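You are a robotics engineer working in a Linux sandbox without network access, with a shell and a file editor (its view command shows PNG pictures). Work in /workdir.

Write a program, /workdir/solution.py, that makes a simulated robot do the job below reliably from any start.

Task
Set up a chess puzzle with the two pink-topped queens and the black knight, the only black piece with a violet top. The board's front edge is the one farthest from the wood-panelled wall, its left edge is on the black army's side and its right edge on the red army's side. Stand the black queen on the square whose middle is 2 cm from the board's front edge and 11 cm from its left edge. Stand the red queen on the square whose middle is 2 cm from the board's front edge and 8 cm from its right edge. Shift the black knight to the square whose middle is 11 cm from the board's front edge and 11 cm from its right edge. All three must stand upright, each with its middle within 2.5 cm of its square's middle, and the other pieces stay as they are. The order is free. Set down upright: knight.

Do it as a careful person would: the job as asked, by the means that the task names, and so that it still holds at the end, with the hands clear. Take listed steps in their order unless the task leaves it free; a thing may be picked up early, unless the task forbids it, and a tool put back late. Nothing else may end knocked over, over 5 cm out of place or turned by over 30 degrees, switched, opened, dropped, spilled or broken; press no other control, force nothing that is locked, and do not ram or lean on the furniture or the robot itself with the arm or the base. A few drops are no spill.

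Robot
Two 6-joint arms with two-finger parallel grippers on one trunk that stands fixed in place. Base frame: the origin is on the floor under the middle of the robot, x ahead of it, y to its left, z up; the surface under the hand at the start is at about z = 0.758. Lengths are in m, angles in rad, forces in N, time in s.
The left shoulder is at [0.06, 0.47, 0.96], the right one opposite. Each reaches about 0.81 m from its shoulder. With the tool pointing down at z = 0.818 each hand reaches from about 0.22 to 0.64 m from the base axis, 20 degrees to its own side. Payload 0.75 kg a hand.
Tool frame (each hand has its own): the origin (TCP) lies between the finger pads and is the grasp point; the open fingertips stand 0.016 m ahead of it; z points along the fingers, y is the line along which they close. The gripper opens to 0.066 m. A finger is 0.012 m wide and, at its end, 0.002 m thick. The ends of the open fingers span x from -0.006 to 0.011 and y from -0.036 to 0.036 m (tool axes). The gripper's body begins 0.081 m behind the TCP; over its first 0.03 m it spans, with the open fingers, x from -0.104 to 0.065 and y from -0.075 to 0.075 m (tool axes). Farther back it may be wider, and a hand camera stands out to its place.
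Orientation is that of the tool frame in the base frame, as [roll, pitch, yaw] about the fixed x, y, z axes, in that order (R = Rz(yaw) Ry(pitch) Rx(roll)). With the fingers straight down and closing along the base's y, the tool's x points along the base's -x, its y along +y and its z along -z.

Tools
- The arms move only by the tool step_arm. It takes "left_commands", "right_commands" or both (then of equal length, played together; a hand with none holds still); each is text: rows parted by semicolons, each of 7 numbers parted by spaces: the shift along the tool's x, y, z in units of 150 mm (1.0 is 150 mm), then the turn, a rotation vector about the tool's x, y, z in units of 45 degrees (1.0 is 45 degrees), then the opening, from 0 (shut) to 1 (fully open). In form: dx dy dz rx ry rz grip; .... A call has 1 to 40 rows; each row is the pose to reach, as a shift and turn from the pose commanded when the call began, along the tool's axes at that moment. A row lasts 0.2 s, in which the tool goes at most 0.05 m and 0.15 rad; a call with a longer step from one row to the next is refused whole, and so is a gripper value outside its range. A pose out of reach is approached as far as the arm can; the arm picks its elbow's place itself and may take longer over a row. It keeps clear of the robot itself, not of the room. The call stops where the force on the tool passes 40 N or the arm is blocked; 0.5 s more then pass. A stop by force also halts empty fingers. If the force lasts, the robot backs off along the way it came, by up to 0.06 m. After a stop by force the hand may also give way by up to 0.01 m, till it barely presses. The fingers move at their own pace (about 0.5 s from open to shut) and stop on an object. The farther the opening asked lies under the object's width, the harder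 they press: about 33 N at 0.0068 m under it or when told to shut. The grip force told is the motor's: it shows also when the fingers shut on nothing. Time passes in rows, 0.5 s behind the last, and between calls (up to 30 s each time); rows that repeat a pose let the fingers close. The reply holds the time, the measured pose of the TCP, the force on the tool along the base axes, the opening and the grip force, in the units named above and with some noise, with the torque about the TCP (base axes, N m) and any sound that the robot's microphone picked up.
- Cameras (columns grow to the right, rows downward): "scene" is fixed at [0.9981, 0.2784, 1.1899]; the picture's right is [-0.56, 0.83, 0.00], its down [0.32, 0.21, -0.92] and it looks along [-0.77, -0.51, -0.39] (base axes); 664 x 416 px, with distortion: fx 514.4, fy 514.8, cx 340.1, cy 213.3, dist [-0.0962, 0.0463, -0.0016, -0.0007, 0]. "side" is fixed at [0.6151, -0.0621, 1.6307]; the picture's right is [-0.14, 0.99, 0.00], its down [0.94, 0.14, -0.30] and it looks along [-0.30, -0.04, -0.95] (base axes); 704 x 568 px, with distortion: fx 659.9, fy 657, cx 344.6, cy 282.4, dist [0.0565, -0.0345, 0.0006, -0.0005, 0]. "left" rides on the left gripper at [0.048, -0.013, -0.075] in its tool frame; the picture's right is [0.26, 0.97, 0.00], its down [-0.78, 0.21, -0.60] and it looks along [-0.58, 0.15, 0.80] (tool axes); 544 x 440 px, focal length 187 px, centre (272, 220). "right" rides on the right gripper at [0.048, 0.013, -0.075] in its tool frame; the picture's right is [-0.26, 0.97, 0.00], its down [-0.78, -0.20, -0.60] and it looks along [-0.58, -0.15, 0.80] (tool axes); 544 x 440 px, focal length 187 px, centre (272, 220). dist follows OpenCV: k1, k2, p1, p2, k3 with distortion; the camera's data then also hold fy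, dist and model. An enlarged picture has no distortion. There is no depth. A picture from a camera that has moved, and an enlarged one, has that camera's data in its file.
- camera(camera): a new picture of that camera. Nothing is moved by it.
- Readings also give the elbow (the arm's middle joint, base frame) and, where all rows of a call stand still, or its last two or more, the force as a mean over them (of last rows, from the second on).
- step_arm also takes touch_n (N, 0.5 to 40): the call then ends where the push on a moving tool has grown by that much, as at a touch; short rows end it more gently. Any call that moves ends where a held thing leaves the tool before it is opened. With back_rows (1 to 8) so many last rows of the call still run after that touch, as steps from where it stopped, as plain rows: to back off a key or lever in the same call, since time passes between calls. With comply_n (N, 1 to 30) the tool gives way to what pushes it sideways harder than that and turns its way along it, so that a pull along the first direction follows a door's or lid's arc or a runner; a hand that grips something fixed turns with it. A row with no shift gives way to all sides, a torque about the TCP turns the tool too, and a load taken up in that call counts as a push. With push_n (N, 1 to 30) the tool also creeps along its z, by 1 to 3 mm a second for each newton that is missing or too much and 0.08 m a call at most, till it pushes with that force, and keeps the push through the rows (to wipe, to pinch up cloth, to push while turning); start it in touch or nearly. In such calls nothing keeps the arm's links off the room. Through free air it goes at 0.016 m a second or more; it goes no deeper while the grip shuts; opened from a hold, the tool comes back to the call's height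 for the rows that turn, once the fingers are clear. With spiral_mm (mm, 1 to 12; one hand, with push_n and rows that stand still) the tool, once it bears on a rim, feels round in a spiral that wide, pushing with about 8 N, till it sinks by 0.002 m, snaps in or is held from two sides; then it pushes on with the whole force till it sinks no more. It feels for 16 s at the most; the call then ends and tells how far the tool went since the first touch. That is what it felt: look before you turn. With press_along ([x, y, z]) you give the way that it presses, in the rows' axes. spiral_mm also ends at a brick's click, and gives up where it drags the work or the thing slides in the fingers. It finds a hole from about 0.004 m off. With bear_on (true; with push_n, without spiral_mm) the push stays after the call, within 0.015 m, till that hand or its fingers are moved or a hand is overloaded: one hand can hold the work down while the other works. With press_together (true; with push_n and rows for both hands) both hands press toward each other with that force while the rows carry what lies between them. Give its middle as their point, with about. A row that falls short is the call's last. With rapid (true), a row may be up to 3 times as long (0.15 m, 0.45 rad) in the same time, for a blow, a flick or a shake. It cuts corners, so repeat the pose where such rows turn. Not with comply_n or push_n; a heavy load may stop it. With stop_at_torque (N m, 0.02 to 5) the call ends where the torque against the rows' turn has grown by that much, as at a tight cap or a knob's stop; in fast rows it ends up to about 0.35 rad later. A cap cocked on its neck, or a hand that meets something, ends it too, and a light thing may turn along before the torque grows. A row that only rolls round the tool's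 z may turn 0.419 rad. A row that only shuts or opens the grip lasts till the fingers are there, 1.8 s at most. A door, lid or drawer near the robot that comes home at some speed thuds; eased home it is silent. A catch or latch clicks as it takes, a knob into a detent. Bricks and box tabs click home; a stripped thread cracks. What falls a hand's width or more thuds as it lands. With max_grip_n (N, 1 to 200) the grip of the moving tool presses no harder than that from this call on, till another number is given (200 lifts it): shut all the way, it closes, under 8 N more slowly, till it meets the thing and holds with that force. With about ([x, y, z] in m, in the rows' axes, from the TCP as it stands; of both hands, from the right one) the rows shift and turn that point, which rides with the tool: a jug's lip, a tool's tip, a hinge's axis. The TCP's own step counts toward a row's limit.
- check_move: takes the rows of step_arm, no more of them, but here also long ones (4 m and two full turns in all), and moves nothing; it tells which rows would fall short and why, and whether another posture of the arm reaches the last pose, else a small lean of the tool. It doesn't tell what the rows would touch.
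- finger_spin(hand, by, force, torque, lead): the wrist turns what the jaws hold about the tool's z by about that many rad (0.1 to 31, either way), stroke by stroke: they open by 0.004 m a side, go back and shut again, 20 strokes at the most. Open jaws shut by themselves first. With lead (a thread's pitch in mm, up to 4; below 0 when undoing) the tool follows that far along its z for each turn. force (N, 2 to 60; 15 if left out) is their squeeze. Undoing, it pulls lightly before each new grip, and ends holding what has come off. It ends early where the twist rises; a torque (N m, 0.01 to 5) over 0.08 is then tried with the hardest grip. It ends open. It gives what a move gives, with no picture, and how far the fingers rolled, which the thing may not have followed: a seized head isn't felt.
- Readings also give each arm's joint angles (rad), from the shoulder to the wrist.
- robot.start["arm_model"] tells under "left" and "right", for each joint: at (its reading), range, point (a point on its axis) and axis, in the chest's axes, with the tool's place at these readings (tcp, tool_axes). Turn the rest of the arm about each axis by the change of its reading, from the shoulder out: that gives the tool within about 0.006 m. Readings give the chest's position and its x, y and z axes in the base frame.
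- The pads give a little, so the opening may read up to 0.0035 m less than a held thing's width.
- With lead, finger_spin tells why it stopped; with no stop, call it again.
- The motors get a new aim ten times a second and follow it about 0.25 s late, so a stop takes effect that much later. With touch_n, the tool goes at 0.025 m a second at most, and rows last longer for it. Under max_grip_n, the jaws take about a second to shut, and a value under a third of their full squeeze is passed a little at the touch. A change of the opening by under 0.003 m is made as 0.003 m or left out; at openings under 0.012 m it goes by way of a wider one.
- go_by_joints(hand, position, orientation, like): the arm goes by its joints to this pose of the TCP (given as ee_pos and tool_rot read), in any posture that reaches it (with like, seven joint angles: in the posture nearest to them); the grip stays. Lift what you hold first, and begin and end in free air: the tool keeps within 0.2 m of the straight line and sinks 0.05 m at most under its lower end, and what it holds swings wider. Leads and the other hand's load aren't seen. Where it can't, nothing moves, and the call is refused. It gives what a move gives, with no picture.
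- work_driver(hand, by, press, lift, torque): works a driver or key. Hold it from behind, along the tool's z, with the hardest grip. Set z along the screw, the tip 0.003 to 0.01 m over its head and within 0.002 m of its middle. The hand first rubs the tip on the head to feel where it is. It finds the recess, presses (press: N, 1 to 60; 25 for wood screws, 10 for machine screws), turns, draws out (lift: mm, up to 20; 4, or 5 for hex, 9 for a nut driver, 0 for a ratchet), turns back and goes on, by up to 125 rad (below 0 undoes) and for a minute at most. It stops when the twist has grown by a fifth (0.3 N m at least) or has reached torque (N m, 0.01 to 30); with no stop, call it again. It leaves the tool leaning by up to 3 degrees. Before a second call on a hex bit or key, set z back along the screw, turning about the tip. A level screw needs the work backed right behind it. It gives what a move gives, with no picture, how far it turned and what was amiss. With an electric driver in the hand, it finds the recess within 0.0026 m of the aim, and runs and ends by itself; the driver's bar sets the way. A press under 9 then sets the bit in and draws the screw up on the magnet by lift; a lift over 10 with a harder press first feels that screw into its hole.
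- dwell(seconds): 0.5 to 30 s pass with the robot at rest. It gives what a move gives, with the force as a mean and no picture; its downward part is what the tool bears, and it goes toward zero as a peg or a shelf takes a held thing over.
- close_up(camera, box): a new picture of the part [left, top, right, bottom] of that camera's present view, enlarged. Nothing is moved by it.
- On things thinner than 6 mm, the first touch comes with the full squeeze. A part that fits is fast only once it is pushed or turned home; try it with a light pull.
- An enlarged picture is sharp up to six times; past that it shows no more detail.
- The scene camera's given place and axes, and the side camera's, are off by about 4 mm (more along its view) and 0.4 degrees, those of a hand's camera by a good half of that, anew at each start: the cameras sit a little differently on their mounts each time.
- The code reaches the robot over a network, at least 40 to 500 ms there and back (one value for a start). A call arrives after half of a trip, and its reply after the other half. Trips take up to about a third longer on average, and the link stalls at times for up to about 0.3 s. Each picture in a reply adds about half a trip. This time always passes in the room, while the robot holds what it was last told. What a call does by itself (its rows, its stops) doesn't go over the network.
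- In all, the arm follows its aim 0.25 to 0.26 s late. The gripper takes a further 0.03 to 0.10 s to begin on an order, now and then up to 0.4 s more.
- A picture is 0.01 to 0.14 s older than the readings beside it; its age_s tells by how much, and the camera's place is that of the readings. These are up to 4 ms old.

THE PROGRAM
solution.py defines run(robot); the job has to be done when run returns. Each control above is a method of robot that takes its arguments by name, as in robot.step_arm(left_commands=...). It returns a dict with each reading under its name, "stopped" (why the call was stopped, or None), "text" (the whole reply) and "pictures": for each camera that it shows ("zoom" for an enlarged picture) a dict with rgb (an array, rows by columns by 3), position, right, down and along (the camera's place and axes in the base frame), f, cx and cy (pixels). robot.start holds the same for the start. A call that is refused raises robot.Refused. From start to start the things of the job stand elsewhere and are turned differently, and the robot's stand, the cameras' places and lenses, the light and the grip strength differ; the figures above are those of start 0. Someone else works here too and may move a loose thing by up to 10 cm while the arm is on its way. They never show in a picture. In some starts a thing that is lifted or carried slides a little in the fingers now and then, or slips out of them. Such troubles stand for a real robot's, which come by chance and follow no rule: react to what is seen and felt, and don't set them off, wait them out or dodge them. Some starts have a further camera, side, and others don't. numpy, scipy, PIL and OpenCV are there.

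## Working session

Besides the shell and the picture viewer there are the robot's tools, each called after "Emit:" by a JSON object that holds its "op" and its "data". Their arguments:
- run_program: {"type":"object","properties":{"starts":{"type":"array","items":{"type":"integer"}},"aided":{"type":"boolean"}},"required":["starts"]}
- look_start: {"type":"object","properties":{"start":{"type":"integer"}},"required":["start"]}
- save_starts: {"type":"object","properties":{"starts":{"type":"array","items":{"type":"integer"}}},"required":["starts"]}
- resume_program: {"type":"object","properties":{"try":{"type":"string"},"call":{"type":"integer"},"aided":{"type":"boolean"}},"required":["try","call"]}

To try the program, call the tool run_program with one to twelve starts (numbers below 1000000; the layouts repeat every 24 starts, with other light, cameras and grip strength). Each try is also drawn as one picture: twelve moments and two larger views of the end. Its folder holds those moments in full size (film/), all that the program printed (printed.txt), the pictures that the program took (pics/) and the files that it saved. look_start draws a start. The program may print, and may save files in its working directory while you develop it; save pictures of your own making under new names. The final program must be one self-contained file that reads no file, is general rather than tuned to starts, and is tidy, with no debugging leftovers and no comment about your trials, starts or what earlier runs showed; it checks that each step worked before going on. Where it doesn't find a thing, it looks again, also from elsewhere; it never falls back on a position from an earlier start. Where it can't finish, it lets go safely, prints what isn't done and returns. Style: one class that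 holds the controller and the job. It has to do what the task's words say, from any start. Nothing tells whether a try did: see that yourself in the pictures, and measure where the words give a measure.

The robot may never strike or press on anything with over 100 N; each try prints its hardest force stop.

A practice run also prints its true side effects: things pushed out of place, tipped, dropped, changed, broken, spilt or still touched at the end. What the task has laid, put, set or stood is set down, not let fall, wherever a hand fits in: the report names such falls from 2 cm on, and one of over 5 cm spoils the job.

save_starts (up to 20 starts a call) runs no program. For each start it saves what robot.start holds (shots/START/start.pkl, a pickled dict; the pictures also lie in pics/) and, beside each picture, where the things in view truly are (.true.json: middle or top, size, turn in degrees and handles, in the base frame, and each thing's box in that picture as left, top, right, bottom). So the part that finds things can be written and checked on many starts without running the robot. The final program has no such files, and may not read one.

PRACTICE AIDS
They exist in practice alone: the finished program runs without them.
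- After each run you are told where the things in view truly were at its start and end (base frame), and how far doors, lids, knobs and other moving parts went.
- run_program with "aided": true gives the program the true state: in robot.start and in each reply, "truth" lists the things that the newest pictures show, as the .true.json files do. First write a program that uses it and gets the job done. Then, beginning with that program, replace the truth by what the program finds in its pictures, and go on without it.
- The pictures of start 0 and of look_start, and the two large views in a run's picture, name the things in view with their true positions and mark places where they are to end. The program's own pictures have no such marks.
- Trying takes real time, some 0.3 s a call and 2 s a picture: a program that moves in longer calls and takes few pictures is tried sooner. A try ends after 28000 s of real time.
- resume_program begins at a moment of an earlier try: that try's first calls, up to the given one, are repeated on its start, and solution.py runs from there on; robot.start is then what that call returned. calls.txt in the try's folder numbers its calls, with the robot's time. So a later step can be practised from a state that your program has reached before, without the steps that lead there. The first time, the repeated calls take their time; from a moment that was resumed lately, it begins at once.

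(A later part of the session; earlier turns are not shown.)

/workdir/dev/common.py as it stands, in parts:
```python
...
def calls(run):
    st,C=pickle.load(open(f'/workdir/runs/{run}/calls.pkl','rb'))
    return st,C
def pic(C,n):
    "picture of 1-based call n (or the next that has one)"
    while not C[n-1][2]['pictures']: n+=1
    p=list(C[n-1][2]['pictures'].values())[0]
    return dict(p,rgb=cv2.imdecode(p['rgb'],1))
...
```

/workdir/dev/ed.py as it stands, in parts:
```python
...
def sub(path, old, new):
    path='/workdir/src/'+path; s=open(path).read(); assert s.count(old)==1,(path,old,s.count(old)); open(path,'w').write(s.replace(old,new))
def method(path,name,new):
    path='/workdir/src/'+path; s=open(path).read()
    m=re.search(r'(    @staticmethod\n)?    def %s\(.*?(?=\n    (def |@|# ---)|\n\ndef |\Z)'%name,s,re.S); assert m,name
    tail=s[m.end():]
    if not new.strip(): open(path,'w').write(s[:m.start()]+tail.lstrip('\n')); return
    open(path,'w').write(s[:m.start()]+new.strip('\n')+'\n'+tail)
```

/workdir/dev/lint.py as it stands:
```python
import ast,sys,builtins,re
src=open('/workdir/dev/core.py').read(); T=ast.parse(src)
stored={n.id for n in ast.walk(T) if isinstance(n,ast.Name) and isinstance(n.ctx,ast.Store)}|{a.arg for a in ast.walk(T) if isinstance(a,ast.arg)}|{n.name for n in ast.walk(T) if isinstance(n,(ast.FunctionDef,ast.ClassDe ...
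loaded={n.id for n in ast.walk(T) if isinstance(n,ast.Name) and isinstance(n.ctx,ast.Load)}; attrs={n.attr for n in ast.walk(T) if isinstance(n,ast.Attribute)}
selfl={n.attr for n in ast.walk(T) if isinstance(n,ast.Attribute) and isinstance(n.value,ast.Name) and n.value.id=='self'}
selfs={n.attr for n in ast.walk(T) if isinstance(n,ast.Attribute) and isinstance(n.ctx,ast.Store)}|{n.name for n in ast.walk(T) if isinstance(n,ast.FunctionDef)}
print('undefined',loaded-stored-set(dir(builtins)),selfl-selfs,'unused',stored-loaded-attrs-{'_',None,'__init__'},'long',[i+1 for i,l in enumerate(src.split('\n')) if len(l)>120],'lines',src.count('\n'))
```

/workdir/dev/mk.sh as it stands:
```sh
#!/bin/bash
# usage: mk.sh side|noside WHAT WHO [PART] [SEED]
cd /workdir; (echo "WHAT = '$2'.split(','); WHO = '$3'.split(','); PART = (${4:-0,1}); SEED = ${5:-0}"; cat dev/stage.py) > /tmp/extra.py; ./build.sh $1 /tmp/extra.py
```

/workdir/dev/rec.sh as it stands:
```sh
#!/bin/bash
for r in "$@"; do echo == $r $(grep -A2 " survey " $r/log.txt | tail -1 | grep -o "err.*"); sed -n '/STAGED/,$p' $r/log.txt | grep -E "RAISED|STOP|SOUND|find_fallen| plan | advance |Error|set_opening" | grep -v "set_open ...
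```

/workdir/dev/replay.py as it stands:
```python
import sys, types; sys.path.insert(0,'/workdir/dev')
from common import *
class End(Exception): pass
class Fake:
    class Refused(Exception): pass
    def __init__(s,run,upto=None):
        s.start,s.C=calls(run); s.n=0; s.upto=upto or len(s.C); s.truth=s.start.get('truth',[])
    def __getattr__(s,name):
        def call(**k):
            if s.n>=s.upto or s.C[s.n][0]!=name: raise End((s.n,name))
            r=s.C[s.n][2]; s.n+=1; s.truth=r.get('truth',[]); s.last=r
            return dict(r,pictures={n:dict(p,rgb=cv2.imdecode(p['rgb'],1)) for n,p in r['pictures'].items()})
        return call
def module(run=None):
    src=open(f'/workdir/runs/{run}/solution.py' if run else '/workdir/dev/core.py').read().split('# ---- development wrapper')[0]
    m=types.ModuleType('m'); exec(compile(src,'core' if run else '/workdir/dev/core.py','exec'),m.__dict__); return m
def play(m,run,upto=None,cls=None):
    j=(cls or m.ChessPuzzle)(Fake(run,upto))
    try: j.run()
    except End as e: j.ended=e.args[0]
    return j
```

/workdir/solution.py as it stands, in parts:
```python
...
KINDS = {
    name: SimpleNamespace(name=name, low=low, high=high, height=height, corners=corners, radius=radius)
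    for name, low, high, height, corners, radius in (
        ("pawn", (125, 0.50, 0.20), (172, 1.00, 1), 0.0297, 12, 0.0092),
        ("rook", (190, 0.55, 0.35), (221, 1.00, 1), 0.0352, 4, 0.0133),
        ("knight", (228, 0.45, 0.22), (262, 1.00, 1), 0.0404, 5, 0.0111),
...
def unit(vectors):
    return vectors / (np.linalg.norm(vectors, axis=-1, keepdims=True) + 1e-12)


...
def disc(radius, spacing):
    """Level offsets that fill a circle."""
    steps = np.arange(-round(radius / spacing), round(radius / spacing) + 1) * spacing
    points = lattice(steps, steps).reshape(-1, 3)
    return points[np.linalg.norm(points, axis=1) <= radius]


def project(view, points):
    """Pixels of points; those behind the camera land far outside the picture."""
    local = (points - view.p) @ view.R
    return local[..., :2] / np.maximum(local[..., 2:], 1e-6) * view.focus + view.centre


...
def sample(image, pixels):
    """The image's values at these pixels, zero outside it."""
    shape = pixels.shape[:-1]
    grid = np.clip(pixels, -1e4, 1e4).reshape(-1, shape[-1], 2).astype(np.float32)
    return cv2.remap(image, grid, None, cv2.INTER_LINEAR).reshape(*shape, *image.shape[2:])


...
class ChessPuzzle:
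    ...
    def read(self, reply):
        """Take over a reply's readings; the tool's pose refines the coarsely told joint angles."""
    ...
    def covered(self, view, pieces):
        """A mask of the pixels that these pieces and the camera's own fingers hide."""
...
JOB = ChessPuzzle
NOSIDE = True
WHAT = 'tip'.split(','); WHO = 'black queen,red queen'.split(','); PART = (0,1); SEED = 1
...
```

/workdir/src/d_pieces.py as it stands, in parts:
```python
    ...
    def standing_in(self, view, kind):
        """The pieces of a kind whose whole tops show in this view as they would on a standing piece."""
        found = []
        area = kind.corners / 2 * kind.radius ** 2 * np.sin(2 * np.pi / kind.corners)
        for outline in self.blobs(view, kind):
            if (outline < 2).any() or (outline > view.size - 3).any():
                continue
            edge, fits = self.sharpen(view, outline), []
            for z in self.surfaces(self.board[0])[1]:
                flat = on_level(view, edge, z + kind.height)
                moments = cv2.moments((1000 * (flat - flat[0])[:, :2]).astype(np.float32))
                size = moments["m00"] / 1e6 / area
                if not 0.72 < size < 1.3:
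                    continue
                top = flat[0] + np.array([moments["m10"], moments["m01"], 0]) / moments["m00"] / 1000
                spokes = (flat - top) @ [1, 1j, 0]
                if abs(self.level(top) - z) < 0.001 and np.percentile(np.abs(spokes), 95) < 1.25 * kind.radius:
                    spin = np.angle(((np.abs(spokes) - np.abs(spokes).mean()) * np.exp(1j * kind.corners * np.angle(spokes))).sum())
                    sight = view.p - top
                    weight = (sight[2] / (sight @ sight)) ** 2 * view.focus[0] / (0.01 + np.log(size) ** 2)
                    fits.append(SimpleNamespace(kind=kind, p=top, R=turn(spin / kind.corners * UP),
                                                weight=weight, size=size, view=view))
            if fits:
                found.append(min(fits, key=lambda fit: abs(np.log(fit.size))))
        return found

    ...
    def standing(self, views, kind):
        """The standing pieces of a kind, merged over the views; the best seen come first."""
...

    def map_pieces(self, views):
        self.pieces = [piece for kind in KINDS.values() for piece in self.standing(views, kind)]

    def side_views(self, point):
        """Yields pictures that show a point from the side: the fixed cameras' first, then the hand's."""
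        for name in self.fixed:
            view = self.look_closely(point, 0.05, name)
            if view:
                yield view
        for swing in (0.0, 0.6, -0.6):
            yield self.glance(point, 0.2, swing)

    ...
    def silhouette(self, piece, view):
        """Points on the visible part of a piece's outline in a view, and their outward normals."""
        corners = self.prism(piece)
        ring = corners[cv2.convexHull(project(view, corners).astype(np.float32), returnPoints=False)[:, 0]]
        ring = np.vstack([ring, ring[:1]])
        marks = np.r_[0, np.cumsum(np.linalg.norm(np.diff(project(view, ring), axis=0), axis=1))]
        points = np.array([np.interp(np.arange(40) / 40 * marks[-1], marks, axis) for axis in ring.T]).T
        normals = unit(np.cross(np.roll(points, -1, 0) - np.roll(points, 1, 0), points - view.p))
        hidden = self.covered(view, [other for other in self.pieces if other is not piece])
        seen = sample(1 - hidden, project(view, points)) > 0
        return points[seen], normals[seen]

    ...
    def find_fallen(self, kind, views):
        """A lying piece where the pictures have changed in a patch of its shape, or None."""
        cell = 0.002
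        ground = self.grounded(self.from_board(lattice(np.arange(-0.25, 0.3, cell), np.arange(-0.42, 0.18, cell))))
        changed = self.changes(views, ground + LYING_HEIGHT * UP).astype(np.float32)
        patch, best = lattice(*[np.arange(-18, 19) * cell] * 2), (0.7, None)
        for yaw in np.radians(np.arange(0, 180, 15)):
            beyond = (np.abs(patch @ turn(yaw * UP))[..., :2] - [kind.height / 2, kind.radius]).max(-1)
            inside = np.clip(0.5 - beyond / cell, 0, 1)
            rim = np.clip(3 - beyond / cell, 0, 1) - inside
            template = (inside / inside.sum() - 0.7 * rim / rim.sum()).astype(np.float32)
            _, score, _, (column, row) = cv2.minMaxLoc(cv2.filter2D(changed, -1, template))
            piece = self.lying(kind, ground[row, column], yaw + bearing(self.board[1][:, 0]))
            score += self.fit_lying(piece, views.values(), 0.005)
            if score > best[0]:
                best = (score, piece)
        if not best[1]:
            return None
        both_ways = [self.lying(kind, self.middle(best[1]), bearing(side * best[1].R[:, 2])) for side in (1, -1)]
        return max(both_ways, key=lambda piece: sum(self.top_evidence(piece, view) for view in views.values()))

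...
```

Emit:
{"op": "run_program", "data": {"starts": [10,11,12,13], "aided": true}}

```text
start 10: the program ran to its end; ended at 561 s after 290 calls; force stops 0; side effects: none; picture: runs/017_start10/film.png
truly, at the start (base frame, m): chess knight middle [0.639, -0.147, 0.798], turned -123.0 degrees; chess square e5 top [0.615, -0.213, 0.778], turned -135.0 degrees; chess queen middle [0.476, 0.045, 0.763], turned -118.0 degrees; chess square h4 top [0.577, -0.13, 0.778], turned -135.0 degrees; chess queen middle [0.368, -0.081, 0.763], turned 166.0 degrees; chess square h6 top [0.536, -0.174, 0.778], turned -135.0 degrees; chess rook middle [0.497, -0.217, 0.795], turned -136.0 degrees; chess knight middle [0.516, -0.237, 0.798], turned -105.0 degrees; chess pawn middle [0.519, -0.194, 0.793], turned -143.0 degrees; chess bishop middle [0.535, -0.253, 0.798], turned -49.0 degrees; chess pawn middle [0.535, -0.212, 0.793], turned 175.0 degrees; chess king middle [0.554, -0.273, 0.803], turned -93.0 degrees; chess pawn middle [0.556, -0.231, 0.793], turned -80.0 degrees; chess bishop middle [0.595, -0.314, 0.798], turned -77.0 degrees; chess board middle [0.593, -0.257, 0.769], turned -135.0 degrees; chess pawn middle [0.618, -0.253, 0.793], turned -141.0 degrees
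truly, at the end (base frame, m): chess knight middle [0.619, -0.212, 0.798], turned -90.0 degrees; chess square e5 top [0.615, -0.213, 0.778], turned -135.0 degrees; chess queen middle [0.575, -0.13, 0.801], turned -144.0 degrees; chess square h4 top [0.577, -0.13, 0.778], turned -135.0 degrees; chess queen middle [0.541, -0.17, 0.801], turned 113.0 degrees; chess square h6 top [0.536, -0.174, 0.778], turned -135.0 degrees; chess rook middle [0.497, -0.217, 0.795], turned -136.0 degrees; chess knight middle [0.516, -0.237, 0.798], turned -105.0 degrees; chess pawn middle [0.519, -0.194, 0.793], turned -143.0 degrees; chess bishop middle [0.535, -0.253, 0.798], turned -49.0 degrees; chess pawn middle [0.535, -0.212, 0.793], turned 175.0 degrees; chess king middle [0.554, -0.273, 0.803], turned -93.0 degrees; chess pawn middle [0.556, -0.231, 0.793], turned -80.0 degrees
truly, parts that move: chess board half turns from 0 (shut) to 180 (open) degrees: 0 at the start, 0 to 0 on the way, -0 at the end
STAGE tip red queen
  at [  94. -282.   13.] 1 34
With the red queen: the piece slipped out of the fingers. Looking again.

start 11: the program ran to its end; ended at 513 s after 286 calls; force stops 0; side effects: none; picture: runs/017_start11/film.png
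truly, at the start (base frame, m): chess knight middle [0.603, -0.182, 0.798], turned -123.0 degrees; chess square e5 top [0.58, -0.249, 0.778], turned -135.0 degrees; chess queen middle [0.48, 0.006, 0.763], turned -116.0 degrees; chess square h4 top [0.541, -0.166, 0.778], turned -135.0 degrees; chess queen middle [0.361, -0.106, 0.763], turned -44.0 degrees; chess square h6 top [0.501, -0.209, 0.778], turned -135.0 degrees; chess king middle [0.519, -0.308, 0.803], turned -93.0 degrees; chess bishop middle [0.56, -0.349, 0.798], turned -77.0 degrees; chess bishop middle [0.5, -0.288, 0.798], turned -49.0 degrees; chess knight middle [0.48, -0.272, 0.798], turned -105.0 degrees; chess knight middle [0.582, -0.369, 0.798], turned -77.0 degrees; chess rook middle [0.461, -0.252, 0.795], turned -136.0 degrees; chess rook middle [0.599, -0.387, 0.795], turned -49.0 degrees; chess pawn middle [0.58, -0.327, 0.793], turned -65.0 degrees; chess pawn middle [0.52, -0.267, 0.793], turned -80.0 degrees; chess pawn middle [0.5, -0.247, 0.793], turned 175.0 degrees
truly, at the end (base frame, m): chess knight middle [0.582, -0.249, 0.798], turned -84.0 degrees; chess square e5 top [0.58, -0.249, 0.778], turned -135.0 degrees; chess queen middle [0.54, -0.165, 0.801], turned -144.0 degrees; chess square h4 top [0.541, -0.166, 0.778], turned -135.0 degrees; chess queen middle [0.503, -0.207, 0.801], turned -66.0 degrees; chess square h6 top [0.501, -0.209, 0.778], turned -135.0 degrees; chess rook middle [0.461, -0.252, 0.795], turned -136.0 degrees; chess knight middle [0.48, -0.272, 0.798], turned -105.0 degrees; chess pawn middle [0.483, -0.23, 0.793], turned -143.0 degrees; chess bishop middle [0.5, -0.288, 0.798], turned -49.0 degrees; chess pawn middle [0.5, -0.247, 0.793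], turned 175.0 degrees; chess king middle [0.519, -0.308, 0.803], turned -93.0 degrees; chess pawn middle [0.52, -0.267, 0.793], turned -80.0 degrees; chess bishop middle [0.56, -0.349, 0.798], turned -77.0 degrees; chess board middle [0.558, -0.293, 0.769], turned -135.0 degrees; chess pawn middle [0.583, -0.288, 0.793], turned -141.0 degrees
truly, parts that move: chess board half turns from 0 (shut) to 180 (open) degrees: 0 at the start, 0 to 0 on the way, -0 at the end
STAGE tip black queen
  at [ -72. -222.   11.] 9 32
With the black queen: the piece slipped out of the fingers. Looking again.

start 12: the program ran to its end; ended at 532 s after 297 calls; force stops 0; side effects: black queen tipped; picture: runs/017_start12/film.png
truly, at the start (base frame, m): chess knight middle [0.622, -0.156, 0.798], turned 79.0 degrees; chess square e5 top [0.615, -0.213, 0.778], turned -135.0 degrees; chess queen middle [0.516, 0.034, 0.763], turned 54.0 degrees; chess square h4 top [0.577, -0.13, 0.778], turned -135.0 degrees; chess queen middle [0.387, -0.107, 0.763], turned -179.0 degrees; chess square h6 top [0.536, -0.174, 0.778], turned -135.0 degrees; chess king middle [0.554, -0.273, 0.803], turned -93.0 degrees; chess bishop middle [0.535, -0.253, 0.798], turned -49.0 degrees; chess knight middle [0.516, -0.237, 0.798], turned -105.0 degrees; chess bishop middle [0.595, -0.314, 0.798], turned -77.0 degrees; chess rook middle [0.497, -0.217, 0.795], turned -136.0 degrees; chess knight middle [0.618, -0.334, 0.798], turned -77.0 degrees; chess pawn middle [0.556, -0.231, 0.793], turned -80.0 degrees; chess rook middle [0.635, -0.352, 0.795], turned -49.0 degrees; chess pawn middle [0.535, -0.212, 0.793], turned 175.0 degrees; chess pawn middle [0.616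, -0.291, 0.793], turned -65.0 degrees
truly, at the end (base frame, m): chess knight middle [0.615, -0.214, 0.798], turned 115.0 degrees; chess square e5 top [0.615, -0.213, 0.778], turned -135.0 degrees; chess queen middle [0.521, -0.069, 0.767], turned 125.0 degrees; chess square h4 top [0.577, -0.13, 0.778], turned -135.0 degrees; chess queen middle [0.538, -0.17, 0.801], turned 175.0 degrees; chess square h6 top [0.536, -0.174, 0.778], turned -135.0 degrees; chess rook middle [0.497, -0.217, 0.795], turned -136.0 degrees; chess knight middle [0.516, -0.237, 0.798], turned -105.0 degrees; chess pawn middle [0.519, -0.194, 0.793], turned -143.0 degrees; chess bishop middle [0.535, -0.253, 0.798], turned -49.0 degrees; chess pawn middle [0.535, -0.212, 0.793], turned 175.0 degrees; chess king middle [0.554, -0.273, 0.803], turned -93.0 degrees; chess pawn middle [0.556, -0.231, 0.793], turned -80.0 degrees; chess bishop middle [0.595, -0.314, 0.798], turned -77.0 degrees
truly, parts that move: chess board half turns from 0 (shut) to 180 (open) degrees: 0 at the start, 0 to 0 on the way, -0 at the end
STAGE tip black queen
  at [ -52. -194.   30.] 13 30
With the black queen: the piece slipped out of the fingers. Looking again.
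With the black queen: the piece is not where it was expected. Looking again.
With the black queen: the piece is not where it was expected. Looking again.
With the black queen: the piece is not where it was expected. Looking again.
With the black queen: the piece is not where it was expected. Looking again.
With the black queen: the piece is not where it was expected. Looking again.
Not done: the black queen is not seen standing on its square.

start 13: the program ran to its end; ended at 377 s after 242 calls; force stops 0; side effects: none; picture: runs/017_start13/film.png
truly, at the start (base frame, m): chess knight middle [0.639, -0.147, 0.798], turned -123.0 degrees; chess square e5 top [0.615, -0.213, 0.778], turned -135.0 degrees; chess queen middle [0.479, 0.031, 0.763], turned 116.0 degrees; chess square h4 top [0.577, -0.13, 0.778], turned -135.0 degrees; chess queen middle [0.433, -0.033, 0.763], turned 67.0 degrees; chess square h6 top [0.536, -0.174, 0.778], turned -135.0 degrees; chess knight middle [0.516, -0.237, 0.798], turned -105.0 degrees; chess rook middle [0.497, -0.217, 0.795], turned -136.0 degrees; chess bishop middle [0.535, -0.253, 0.798], turned -49.0 degrees; chess king middle [0.554, -0.273, 0.803], turned -93.0 degrees; chess pawn middle [0.535, -0.212, 0.793], turned 175.0 degrees; chess pawn middle [0.519, -0.194, 0.793], turned -143.0 degrees; chess pawn middle [0.556, -0.231, 0.793], turned -80.0 degrees; chess bishop middle [0.595, -0.314, 0.798], turned -77.0 degrees; chess knight middle [0.618, -0.334, 0.798], turned -77.0 degrees; chess pawn middle [0.616, -0.291, 0.793], turned -65.0 degrees
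truly, at the end (base frame, m): chess knight middle [0.617, -0.214, 0.798], turned -91.0 degrees; chess square e5 top [0.615, -0.213, 0.778], turned -135.0 degrees; chess queen middle [0.577, -0.129, 0.801], turned -84.0 degrees; chess square h4 top [0.577, -0.13, 0.778], turned -135.0 degrees; chess queen middle [0.537, -0.172, 0.801], turned 60.0 degrees; chess square h6 top [0.536, -0.174, 0.778], turned -135.0 degrees; chess rook middle [0.497, -0.217, 0.795], turned -136.0 degrees; chess knight middle [0.516, -0.237, 0.798], turned -105.0 degrees; chess bishop middle [0.535, -0.253, 0.798], turned -49.0 degrees; chess pawn middle [0.519, -0.194, 0.793], turned -143.0 degrees; chess pawn middle [0.535, -0.212, 0.793], turned 175.0 degrees; chess king middle [0.554, -0.273, 0.803], turned -93.0 degrees; chess pawn middle [0.556, -0.231, 0.793], turned -80.0 degrees; chess bishop middle [0.595, -0.314, 0.798], turned -77.0 degrees
truly, parts that move: chess board half turns from 0 (shut) to 180 (open) degrees: 0 at the start, 0 to 0 on the way, -0 at the end
STAGE tip black queen
  at [ -41. -217.   28.] 12 32
With the black queen: the piece slipped out of the fingers. Looking again.
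```

```bash
cd /workdir && rm -rf src_ok3; cp -r src src_ok3; N=6 dev/rec.sh runs/017_start12; grep fit_lying runs/017_start12/log.txt | head -3; cd dev; M=1 python3 t7.py 017_start12 | head -1; cp ../view/s.png ../view/s1.png; n=$(grep -m1 fit_lying ../runs/017_start12/log.txt | cut -d' ' -f1); python3 -c "
from common import *
st,C=calls('017_start12'); a=cv2.imread('/workdir/view/s1.png')[...,::-1]; b=pic(C,$n)['rgb']; b=np.hstack([b,np.clip(b*3.,0,255).astype('uint8')]); M=np.zeros((600,1440,3),'uint8'); M[:160]=a; M[160:,:1088]=b; cv2.imwrite('/workdir/view/s.png',M[...,::-1])"
```

```text
== runs/017_start12 err [ -7.4 -10.1 2.6] true tilt 0
73 set_opening RAISED the piece slipped out of the fingers
73 advance RAISED the piece slipped out of the fingers
102 plan  take [ 464.3 -121.3  798.3] hd 52 lean 15 str 493 put [ 567.7 -139.5  818.3] hd 36 lean 15 str 565 cost 0.2 gap 36 (2.3s)
105 advance RAISED the piece is not where it was expected
134 plan  take [ 464.4 -121.9  798.3] hd 56 lean 15 str 494 put [ 567.7 -139.5  818.3] hd 36 lean 15 str 565 cost 0.2 gap 36 (2.3s)
137 advance RAISED the piece is not where it was expectedTraceback (most recent call last):
  File "<string>", line 3, in <module>
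    st,C=calls('017_start12'); a=cv2.imread('/workdir/view/s1.png')[...,::-1]; b=pic(C,)['rgb']; b=np.hstack([b,np.clip(b*3.,0,255).astype('uint8')]); M=np.zeros((600,1440,3),'uint8'); M[:160]=a; M[160:,:1088]=b; cv2.imwrite('/workdir/view/s.png',M[...,::-1])
                                                                                 ~~~^^^^
TypeError: pic() missing 1 required positional argument: 'n'
```

View /workdir/view/s.png

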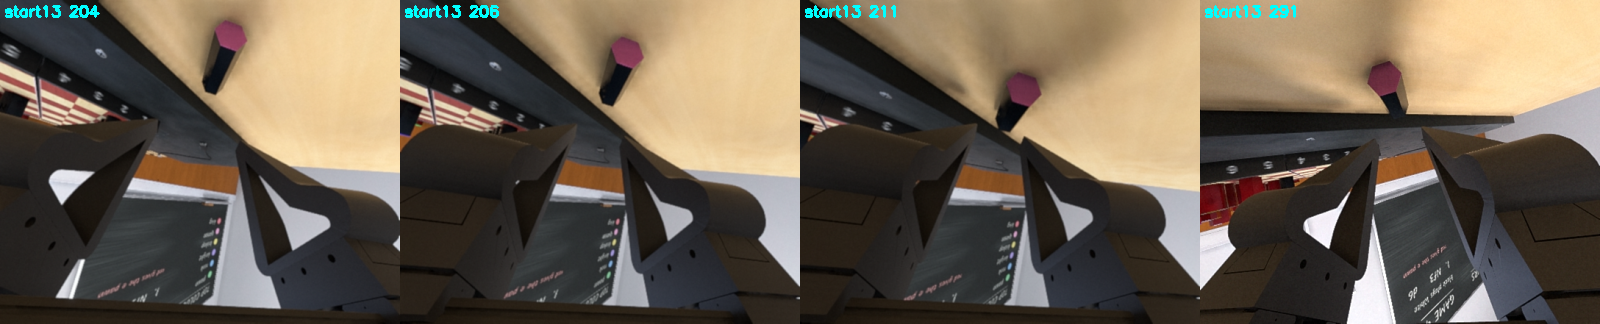

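```bash
cd /workdir/dev && grep map_pieces ../runs/017_start12/log.txt | head -4; cat > /tmp/e.py <<'E'
import sys; sys.path.insert(0,'/workdir/dev')
from ed import *
method('d_pieces.py','top_evidence','')
method('d_pieces.py','map_pieces','''
    def in_sight(self, view, piece, points):
        """Which points of a piece lie in a view, clear of the fingers and of the other pieces."""
        others = [other for other in self.pieces if other is not piece]
        return sample(1 - self.covered(view, others), project(view, points)) > 0

    def top_evidence(self, piece, views):
        """Above zero if the views show a piece's top where it is thought to be, below if they should but don't."""
        low, high = piece.kind.low, piece.kind.high
        points, evidence = piece.p + disc(0.007, 0.002) @ piece.R.T, 0.0
        for view in views:
            # Lit from the ground, a lying piece's top is darker and warmer.
            mask = cv2.inRange(view.hsv, (low[0], 0.3, 0.11), (high[0] + 12, high[1] + 0.04, 1))
            coloured = sample(mask | cv2.inRange(view.hsv, low, high), project(view, points)) / 255
            facing = unit(view.p - piece.p) @ piece.R[:, 2]
            evidence += max(0, facing - 0.15) * np.mean((coloured - 0.3) * self.in_sight(view, piece, points))
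        return evidence

    def map_pieces(self, views):
        """Map the standing pieces; one that few views show counts only if the others don't speak against it."""
        self.pieces = [piece for kind in KINDS.values() for piece in self.standing(views, kind)]
        self.pieces = [piece for piece in self.pieces if len(piece.views) > 2 or self.top_evidence(piece, views) >= 0]
''')
sub('d_pieces.py',"""        hidden = self.covered(view, [other for other in self.pieces if other is not piece])
        seen = sample(1 - hidden, project(view, points)) > 0
""","""        seen = self.in_sight(view, piece, points)
""")
sub('d_pieces.py',"sum(self.top_evidence(piece, view) for view in views.values()))","self.top_evidence(piece, views.values()))")
sub('d_pieces.py',"""                    spin = np.angle(((np.abs(spokes) - np.abs(spokes).mean()) * np.exp(1j * kind.corners * np.angle(spokes))).sum())
""","""                    bulges = np.abs(spokes) - np.abs(spokes).mean()
                    spin = np.angle(bulges @ np.exp(1j * kind.corners * np.angle(spokes)))
""")
E
python3 /tmp/e.py; cd ..; dev/mk.sh noside tip "black queen,red queen" 0.45,1 2; python3 dev/lint.py; cd dev; cat > t9.py <<'E'
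from replay import *
import time, copy
new=module()
for run in sys.argv[1:]:
    run=os.path.basename(run)
    m=module(run); src=open(f'/workdir/runs/{run}/solution.py').read()
    m._log=lambda *a: None; m.print=lambda *a: None
    if "WHAT = " in src: exec(src[src.index("WHAT = "):], m.__dict__)
    out=[]
    class J(getattr(m,'Staged',m.ChessPuzzle)):
        def map_pieces(s,views):
            j=copy.copy(s); j.__class__=new.ChessPuzzle; j.map_pieces(views)
            super().map_pieces(views)
            ev=[j.top_evidence(p,views) for p in j.pieces if len(p.views)<=2]
            out.append('%d>%d (%d, %.2f)'%(len(s.pieces),len(j.pieces),len(ev),min(ev,default=9)))
            if len(out)>=int(os.environ.get('M',3)): raise End(0)
    f=Fake(run); 
    if 'NOSIDE = True' in src: f.start['pictures'].pop('side',None)
    try: J(f).run()
    except End as e: pass
    print(run,out)
E
python3 t9.py 017_start12 & M=2 python3 t9.py 013_start117 013_start125 013_start131 012_start27 012_start38 013_start140; wait
```

```text
7 map_pieces  n 26 k:0.53/1 k:-0.04/1 k:0.57/1 q:0.02/1 
26 map_pieces  n 31 k:0.53/7 k:-0.02/7 k:0.59/4 q:0.06/4 q:0.51/3 
94 map_pieces  n 30 k:0.00/8 k:0.56/7 k:0.56/4 q:0.51/4 
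102 map_pieces  n 31 k:-0.00/11 k:0.56/8 k:0.56/6 q:0.43/6 q:-0.04/1 
undefined set() set() unused set() long [1228, 1262, 1360] lines 1479
017_start12 ['26>26 (26, 0.00)', '31>31 (0, 9.00)', '30>30 (0, 9.00)']
013_start117 ['32>31 (31, 0.20)', '31>31 (0, 9.00)']
013_start125 ['32>32 (32, 0.10)', '31>31 (2, 1.07)']
013_start131 ['32>29 (29, 0.00)', '31>31 (0, 9.00)']
012_start27 ['24>24 (24, 0.00)', '31>31 (2, 1.22)']
012_start38 ['28>28 (28, 0.00)', '31>31 (3, 1.34)']
013_start140 ['28>28 (28, 0.14)', '31>31 (1, 1.60)']
```

Emit:
{"op": "run_program", "data": {"starts": [12,14,15,16], "aided": true}}

```text
start 12: the program ran to its end; ended at 520 s after 290 calls; force stops 0; side effects: black queen tipped; picture: runs/018_start12/film.png
truly, at the start (base frame, m): chess knight middle [0.622, -0.156, 0.798], turned 79.0 degrees; chess square e5 top [0.615, -0.213, 0.778], turned -135.0 degrees; chess queen middle [0.516, 0.034, 0.763], turned 54.0 degrees; chess square h4 top [0.577, -0.13, 0.778], turned -135.0 degrees; chess queen middle [0.387, -0.107, 0.763], turned -179.0 degrees; chess square h6 top [0.536, -0.174, 0.778], turned -135.0 degrees; chess king middle [0.554, -0.273, 0.803], turned -93.0 degrees; chess bishop middle [0.535, -0.253, 0.798], turned -49.0 degrees; chess knight middle [0.516, -0.237, 0.798], turned -105.0 degrees; chess bishop middle [0.595, -0.314, 0.798], turned -77.0 degrees; chess rook middle [0.497, -0.217, 0.795], turned -136.0 degrees; chess knight middle [0.618, -0.334, 0.798], turned -77.0 degrees; chess pawn middle [0.556, -0.231, 0.793], turned -80.0 degrees; chess rook middle [0.635, -0.352, 0.795], turned -49.0 degrees; chess pawn middle [0.535, -0.212, 0.793], turned 175.0 degrees; chess pawn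 middle [0.616, -0.291, 0.793], turned -65.0 degrees
truly, at the end (base frame, m): chess knight middle [0.615, -0.213, 0.798], turned 115.0 degrees; chess square e5 top [0.615, -0.213, 0.778], turned -135.0 degrees; chess queen middle [0.566, -0.06, 0.767], turned 59.0 degrees; chess square h4 top [0.577, -0.13, 0.778], turned -135.0 degrees; chess queen middle [0.538, -0.171, 0.801], turned 174.0 degrees; chess square h6 top [0.536, -0.174, 0.778], turned -135.0 degrees; chess rook middle [0.497, -0.217, 0.795], turned -136.0 degrees; chess knight middle [0.516, -0.237, 0.798], turned -105.0 degrees; chess pawn middle [0.519, -0.194, 0.793], turned -143.0 degrees; chess bishop middle [0.535, -0.253, 0.798], turned -49.0 degrees; chess pawn middle [0.535, -0.212, 0.793], turned 175.0 degrees; chess king middle [0.554, -0.273, 0.803], turned -93.0 degrees; chess pawn middle [0.556, -0.231, 0.793], turned -80.0 degrees; chess bishop middle [0.595, -0.314, 0.798], turned -77.0 degrees
truly, parts that move: chess board half turns from 0 (shut) to 180 (open) degrees: 0 at the start, 0 to 0 on the way, -0 at the end
STAGE tip black queen
  at [ -38. -162.   29.] 19 30
With the black queen: the piece slipped out of the fingers. Looking again.
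With the black queen: no grip fits the black queen. Looking again.
With the black queen: no grip fits the black queen. Looking again.
With the black queen: no grip fits the black queen. Looking again.
With the black queen: no grip fits the black queen. Looking again.
With the black queen: no grip fits the black queen. Looking again.
Not done: the black queen is not seen standing on its square.

start 14: the program ran to its end; ended at 401 s after 235 calls; force stops 0; side effects: none; picture: runs/018_start14/film.png
truly, at the start (base frame, m): chess knight middle [0.622, -0.152, 0.798], turned 102.0 degrees; chess square e5 top [0.615, -0.213, 0.778], turned -135.0 degrees; chess queen middle [0.509, 0.004, 0.763], turned -56.0 degrees; chess square h4 top [0.577, -0.13, 0.778], turned -135.0 degrees; chess queen middle [0.39, -0.098, 0.763], turned 62.0 degrees; chess square h6 top [0.536, -0.174, 0.778], turned -135.0 degrees; chess knight middle [0.516, -0.237, 0.798], turned -105.0 degrees; chess bishop middle [0.535, -0.253, 0.798], turned -49.0 degrees; chess king middle [0.554, -0.273, 0.803], turned -93.0 degrees; chess rook middle [0.497, -0.217, 0.795], turned -136.0 degrees; chess pawn middle [0.535, -0.212, 0.793], turned 175.0 degrees; chess pawn middle [0.519, -0.194, 0.793], turned -143.0 degrees; chess pawn middle [0.556, -0.231, 0.793], turned -80.0 degrees; chess bishop middle [0.595, -0.314, 0.798], turned -77.0 degrees; chess knight middle [0.618, -0.334, 0.798], turned -77.0 degrees; chess pawn middle [0.616, -0.291, 0.793], turned -65.0 degrees
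truly, at the end (base frame, m): chess knight middle [0.614, -0.214, 0.798], turned 150.0 degrees; chess square e5 top [0.615, -0.213, 0.778], turned -135.0 degrees; chess queen middle [0.576, -0.13, 0.801], turned -24.0 degrees; chess square h4 top [0.577, -0.13, 0.778], turned -135.0 degrees; chess queen middle [0.538, -0.172, 0.801], turned 54.0 degrees; chess square h6 top [0.536, -0.174, 0.778], turned -135.0 degrees; chess rook middle [0.497, -0.217, 0.795], turned -136.0 degrees; chess knight middle [0.516, -0.237, 0.798], turned -105.0 degrees; chess pawn middle [0.519, -0.194, 0.793], turned -143.0 degrees; chess bishop middle [0.535, -0.253, 0.798], turned -49.0 degrees; chess pawn middle [0.535, -0.212, 0.793], turned 175.0 degrees; chess king middle [0.554, -0.273, 0.803], turned -93.0 degrees; chess pawn middle [0.556, -0.231, 0.793], turned -80.0 degrees; chess bishop middle [0.595, -0.314, 0.798], turned -77.0 degrees
truly, parts that move: chess board half turns from 0 (shut) to 180 (open) degrees: 0 at the start, 0 to 0 on the way, -0 at the end
STAGE tip black queen
  at [ -40. -179.   29.] 12 26
With the black queen: the piece slipped out of the fingers. Looking again.

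start 15: the program ran to its end; ended at 746 s after 356 calls; force stops 0; side effects: chess queen was let fall 5 cm into its place; picture: runs/018_start15/film.png
truly, at the start (base frame, m): chess knight middle [0.603, -0.182, 0.798], turned -123.0 degrees; chess square e5 top [0.58, -0.249, 0.778], turned -135.0 degrees; chess queen middle [0.466, -0.028, 0.763], turned 38.0 degrees; chess square h4 top [0.541, -0.166, 0.778], turned -135.0 degrees; chess queen middle [0.354, -0.146, 0.763], turned 61.0 degrees; chess square h6 top [0.501, -0.209, 0.778], turned -135.0 degrees; chess knight middle [0.48, -0.272, 0.798], turned -105.0 degrees; chess rook middle [0.461, -0.252, 0.795], turned -136.0 degrees; chess bishop middle [0.5, -0.288, 0.798], turned -49.0 degrees; chess king middle [0.519, -0.308, 0.803], turned -93.0 degrees; chess pawn middle [0.5, -0.247, 0.793], turned 175.0 degrees; chess pawn middle [0.483, -0.23, 0.793], turned -143.0 degrees; chess pawn middle [0.52, -0.267, 0.793], turned -80.0 degrees; chess bishop middle [0.56, -0.349, 0.798], turned -77.0 degrees; chess knight middle [0.582, -0.369, 0.798], turned -77.0 degrees; chess pawn middle [0.58, -0.327, 0.793], turned -65.0 degrees
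truly, at the end (base frame, m): chess knight middle [0.583, -0.249, 0.798], turned -85.0 degrees; chess square e5 top [0.58, -0.249, 0.778], turned -135.0 degrees; chess queen middle [0.54, -0.166, 0.801], turned 30.0 degrees; chess square h4 top [0.541, -0.166, 0.778], turned -135.0 degrees; chess queen middle [0.505, -0.206, 0.801], turned -7.0 degrees; chess square h6 top [0.501, -0.209, 0.778], turned -135.0 degrees; chess rook middle [0.461, -0.252, 0.795], turned -136.0 degrees; chess knight middle [0.48, -0.272, 0.798], turned -105.0 degrees; chess pawn middle [0.483, -0.23, 0.793], turned -143.0 degrees; chess bishop middle [0.5, -0.288, 0.798], turned -49.0 degrees; chess pawn middle [0.5, -0.247, 0.793], turned 175.0 degrees; chess king middle [0.519, -0.308, 0.803], turned -93.0 degrees; chess pawn middle [0.52, -0.267, 0.793], turned -80.0 degrees; chess bishop middle [0.56, -0.349, 0.798], turned -77.0 degrees; chess board middle [0.558, -0.293, 0.769], turned -135.0 degrees; chess pawn middle [0.583, -0.288, 0.793], turned -141.0 degrees
truly, parts that move: chess board half turns from 0 (shut) to 180 (open) degrees: 0 at the start, 0 to 0 on the way, -0 at the end
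STAGE tip red queen
  at [  37. -129.   54.] 24 29
With the red queen: the piece slipped out of the fingers. Looking again.
With the red queen: the piece is not where it was expected. Looking again.
With the red queen: the piece is not where it was expected. Looking again.

start 16: the program ran to its end; ended at 524 s after 293 calls; force stops 0; side effects: none; picture: runs/018_start16/film.png
truly, at the start (base frame, m): chess knight middle [0.639, -0.147, 0.798], turned -123.0 degrees; chess square e5 top [0.615, -0.213, 0.778], turned -135.0 degrees; chess queen middle [0.504, 0.059, 0.763], turned 130.0 degrees; chess square h4 top [0.577, -0.13, 0.778], turned -135.0 degrees; chess queen middle [0.362, -0.083, 0.763], turned 79.0 degrees; chess square h6 top [0.536, -0.174, 0.778], turned -135.0 degrees; chess king middle [0.554, -0.273, 0.803], turned -93.0 degrees; chess bishop middle [0.535, -0.253, 0.798], turned -49.0 degrees; chess knight middle [0.516, -0.237, 0.798], turned -105.0 degrees; chess rook middle [0.497, -0.217, 0.795], turned -136.0 degrees; chess bishop middle [0.595, -0.314, 0.798], turned -77.0 degrees; chess pawn middle [0.556, -0.231, 0.793], turned -80.0 degrees; chess pawn middle [0.535, -0.212, 0.793], turned 175.0 degrees; chess knight middle [0.618, -0.334, 0.798], turned -77.0 degrees; chess pawn middle [0.519, -0.194, 0.793], turned -143.0 degrees; chess pawn middle [0.616, -0.291, 0.793], turned -65.0 degrees
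truly, at the end (base frame, m): chess knight middle [0.618, -0.213, 0.798], turned -92.0 degrees; chess square e5 top [0.615, -0.213, 0.778], turned -135.0 degrees; chess queen middle [0.578, -0.129, 0.801], turned 78.0 degrees; chess square h4 top [0.577, -0.13, 0.778], turned -135.0 degrees; chess queen middle [0.54, -0.17, 0.801], turned 115.0 degrees; chess square h6 top [0.536, -0.174, 0.778], turned -135.0 degrees; chess rook middle [0.497, -0.217, 0.795], turned -136.0 degrees; chess knight middle [0.516, -0.237, 0.798], turned -105.0 degrees; chess pawn middle [0.519, -0.194, 0.793], turned -143.0 degrees; chess bishop middle [0.535, -0.253, 0.798], turned -49.0 degrees; chess pawn middle [0.535, -0.212, 0.793], turned 175.0 degrees; chess king middle [0.554, -0.273, 0.803], turned -93.0 degrees; chess pawn middle [0.556, -0.231, 0.793], turned -80.0 degrees; chess bishop middle [0.595, -0.314, 0.798], turned -77.0 degrees
truly, parts that move: chess board half turns from 0 (shut) to 180 (open) degrees: 0 at the start, 0 to 0 on the way, -0 at the end
STAGE tip red queen
  at [  48. -174.   33.] 22 35
With the red queen: the piece slipped out of the fingers. Looking again.
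```

```bash
cd /workdir && N=6 dev/rec.sh runs/018_start12;  N=22 dev/rec.sh runs/018_start15; grep fit_lying runs/018_start1[456]/log.txt | cut -c10-120 | head -24; cd dev;  sed -i '/for sd in (1,-1)/d' t7.py; M=1 python3 t7.py 018_start12 018_start14 018_start15 018_start16
```

```text
== runs/018_start12 err [-7.4 -9.7 2.8] true tilt 0
73 set_opening RAISED the piece slipped out of the fingers
73 advance RAISED the piece slipped out of the fingers
102 find_fallen  mid [558.1 -68.8 769.6] tilt 90.0 | err [-7.9 -8.8  2.6] true tilt 90 axis [ 85.6 -51.7   0. ] (1.1s)
102 plan  None 
103 plan  None 
103 plan  None 
== runs/018_start15 err [ 3.1 0.6 -6.1] true tilt 0
106 set_opening RAISED the piece slipped out of the fingers
106 advance RAISED the piece slipped out of the fingers
135 find_fallen  mid [ 504.8 -155.2  760.9] tilt 90.0 | err [ 3.8 -2.2 -6.1] true tilt 90 axis [67.2 74.   0. ] (1.1s)
135 plan  take [ 503.1 -153.6  771.5] hd -42 lean 24 str 531 put [426.2 -72.6 754.5] hd 60 lean 24 str 461 cost 2.1 gap 60 (1.4s)
137 plan  take [ 503.2 -153.6  771.5] hd -41 lean 24 str 529 put [426.2 -72.6 754.5] hd 60 lean 24 str 461 cost 2.1 gap 60 (1.2s)
139 advance RAISED the piece is not where it was expected
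168 find_fallen  mid [ 504.7 -155.2  760.9] tilt 90.0 | err [ 3.7 -2.2 -6.1] true tilt 90 axis [67.6 73.7  0. ] (1.1s)
168 plan  take [ 503.9 -154.5  771.7] hd -43 lean 18 str 532 put [426.9 -71.5 754.7] hd 60 lean 18 str 481 cost 2.0 gap 60 (1.6s)
170 plan  take [ 502.5 -152.6  771.2] hd -41 lean 30 str 527 put [447.4 -52.8 754.2] hd 72 lean 30 str 480 cost 2.4 gap 60 
172 advance RAISED the piece is not where it was expected
201 find_fallen  mid [ 505.  -155.1  760.9] tilt 90.0 | err [ 4.  -2.1 -6.1] true tilt 90 axis [67.6 73.6  0. ] (1.2s)
201 plan  take [ 503.3 -153.5  771.5] hd -43 lean 24 str 531 put [426.2 -72.6 754.5] hd 60 lean 24 str 461 cost 2.1 gap 60 (1.4s)
203 plan  take [ 503.4 -153.4  771.5] hd -42 lean 24 str 530 put [426.2 -72.6 754.5] hd 60 lean 24 str 461 cost 2.1 gap 60 (1.2s)
211 set_opening  gap 45.0 
219 set_opening  gap 62.0 
220 advance  red queen (3.6s)
247 find_fallen  mid [429.  -71.6 742.9] tilt 90.0 | err [ 3.   0.4 -6.1] true tilt 90 axis [-87.   49.2   0. ] (1.0s)
247 plan  take [422.8 -68.1 752.6] hd -29 lean 47 str 532 put [419.4 -63.4 764. ] hd -222 lean -43 str 561 cost 1.2 gap 36 
249 plan  take [422.7 -67.6 752.6] hd -31 lean 47 str 536 put [419.4 -63.4 764. ] hd -222 lean -43 str 561 cost 1.2 gap 36 
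256 set_opening  gap 19.8 
282 advance  red queen (3.4s)
301 plan  take [431.4 -65.3 771.4] hd 52 lean -0 str 548 put [ 507.8 -204.1  809.4] hd 54 lean -0 str 521 cost 0.1 gap 36 (2.8s)
start14/log.txt:106 fit_lying  0.33 mid [532.7 -58.  772.3] tilt 90.0 | err [ 0.7 -2.   5.3] true tilt 90 
start14/log.txt:108 fit_lying  0.37 mid [532.8 -58.5 772.3] tilt 90.0 | err [ 0.8 -2.5  5.3] true tilt 90 
start14/log.txt:111 fit_lying  0.30 mid [531.9 -58.2 772.3] tilt 90.0 | err [-0.1 -2.2  5.3] true tilt 90 
start15/log.txt:137 fit_lying  0.40 mid [ 504.9 -155.1  760.9] tilt 90.0 | err [ 3.9 -2.1 -6.1] true tilt 90 
start15/log.txt:139 fit_lying  0.14 mid [ 503.7 -153.3  760.9] tilt 90.0 | err [ 2.7 -0.3 -6.1] true tilt 90 
start15/log.txt:170 fit_lying  0.41 mid [ 505.3 -155.   760.9] tilt 90.0 | err [ 4.3 -2.  -6.1] true tilt 90 
start15/log.txt:172 fit_lying  0.09 mid [ 504.3 -154.   760.9] tilt 90.0 | err [ 3.3 -1.  -6.1] true tilt 90 
start15/log.txt:203 fit_lying  0.40 mid [ 505.2 -155.   760.9] tilt 90.0 | err [ 4.2 -2.  -6.1] true tilt 90 
start15/log.txt:205 fit_lying  0.24 mid [ 505.8 -155.5  760.9] tilt 90.0 | err [ 4.8 -2.5 -6.1] true tilt 90 
start15/log.txt:208 fit_lying  0.17 mid [ 503.8 -155.7  760.9] tilt 90.0 | err [ 2.8 -2.7 -6.1] true tilt 90 
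start15/log.txt:249 fit_lying  0.37 mid [428.8 -71.3 742.9] tilt 90.0 | err [ 2.8  0.7 -6.1] true tilt 90 
start15/log.txt:251 fit_lying  0.39 mid [429.  -70.1 742.9] tilt 90.0 | err [ 3.   1.9 -6.1] true tilt 90 
start15/log.txt:254 fit_lying  0.33 mid [429.8 -70.5 742.9] tilt 90.0 | err [ 3.8  1.5 -6.1] true tilt 90 
start16/log.txt:135 fit_lying  0.46 mid [ 484.3 -121.8  765.3] tilt 90.0 | err [-5.7 -0.8 -1.7] true tilt 90 
start16/log.txt:137 fit_lying  0.50 mid [ 484.5 -121.5  765.3] tilt 90.0 | err [-5.5 -0.5 -1.7] true tilt 90 
start16/log.txt:140 fit_lying  0.41 mid [ 484.3 -120.8  765.3] tilt 90.0 | err [-5.7  0.2 -1.7] true tilt 90 
start16/log.txt:191 fit_lying  0.42 mid [435.  -60.5 747.3] tilt 90.0 | err [-4.  -4.5 -1.7] true tilt 90 
start16/log.txt:193 fit_lying  0.46 mid [435.4 -60.8 747.3] tilt 90.0 | err [-3.6 -4.8 -1.7] true tilt 90 
start16/log.txt:197 fit_lying  0.39 mid [435.2 -60.8 747.3] tilt 90.0 | err [-3.8 -4.8 -1.7] true tilt 90 
018_start12 102 queen [0.566, -0.06, 0.767] 90 old [-0.1  0.6 -0. ] new [-0.1  0.4 -0. ] [ 86. -52.   0.] 0 0.9s
018_start14 104 queen [0.532, -0.056, 0.767] 90 old [0.3 1.3 0. ] new [-0.1 -0.6  0. ] [-48. -88.   0.] 0 0.9s
018_start15 135 queen [0.501, -0.153, 0.767] 90 old [ 0.7 -2.7  0. ] new [ 0.5 -2.8  0. ] [67. 74.  0.] 0 0.9s
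018_start16 133 queen [0.49, -0.121, 0.767] 90 old [-2.4  4.   0. ] new [-2.3  3.9  0. ] [   1. -100.    0.] 0 1.1s
```

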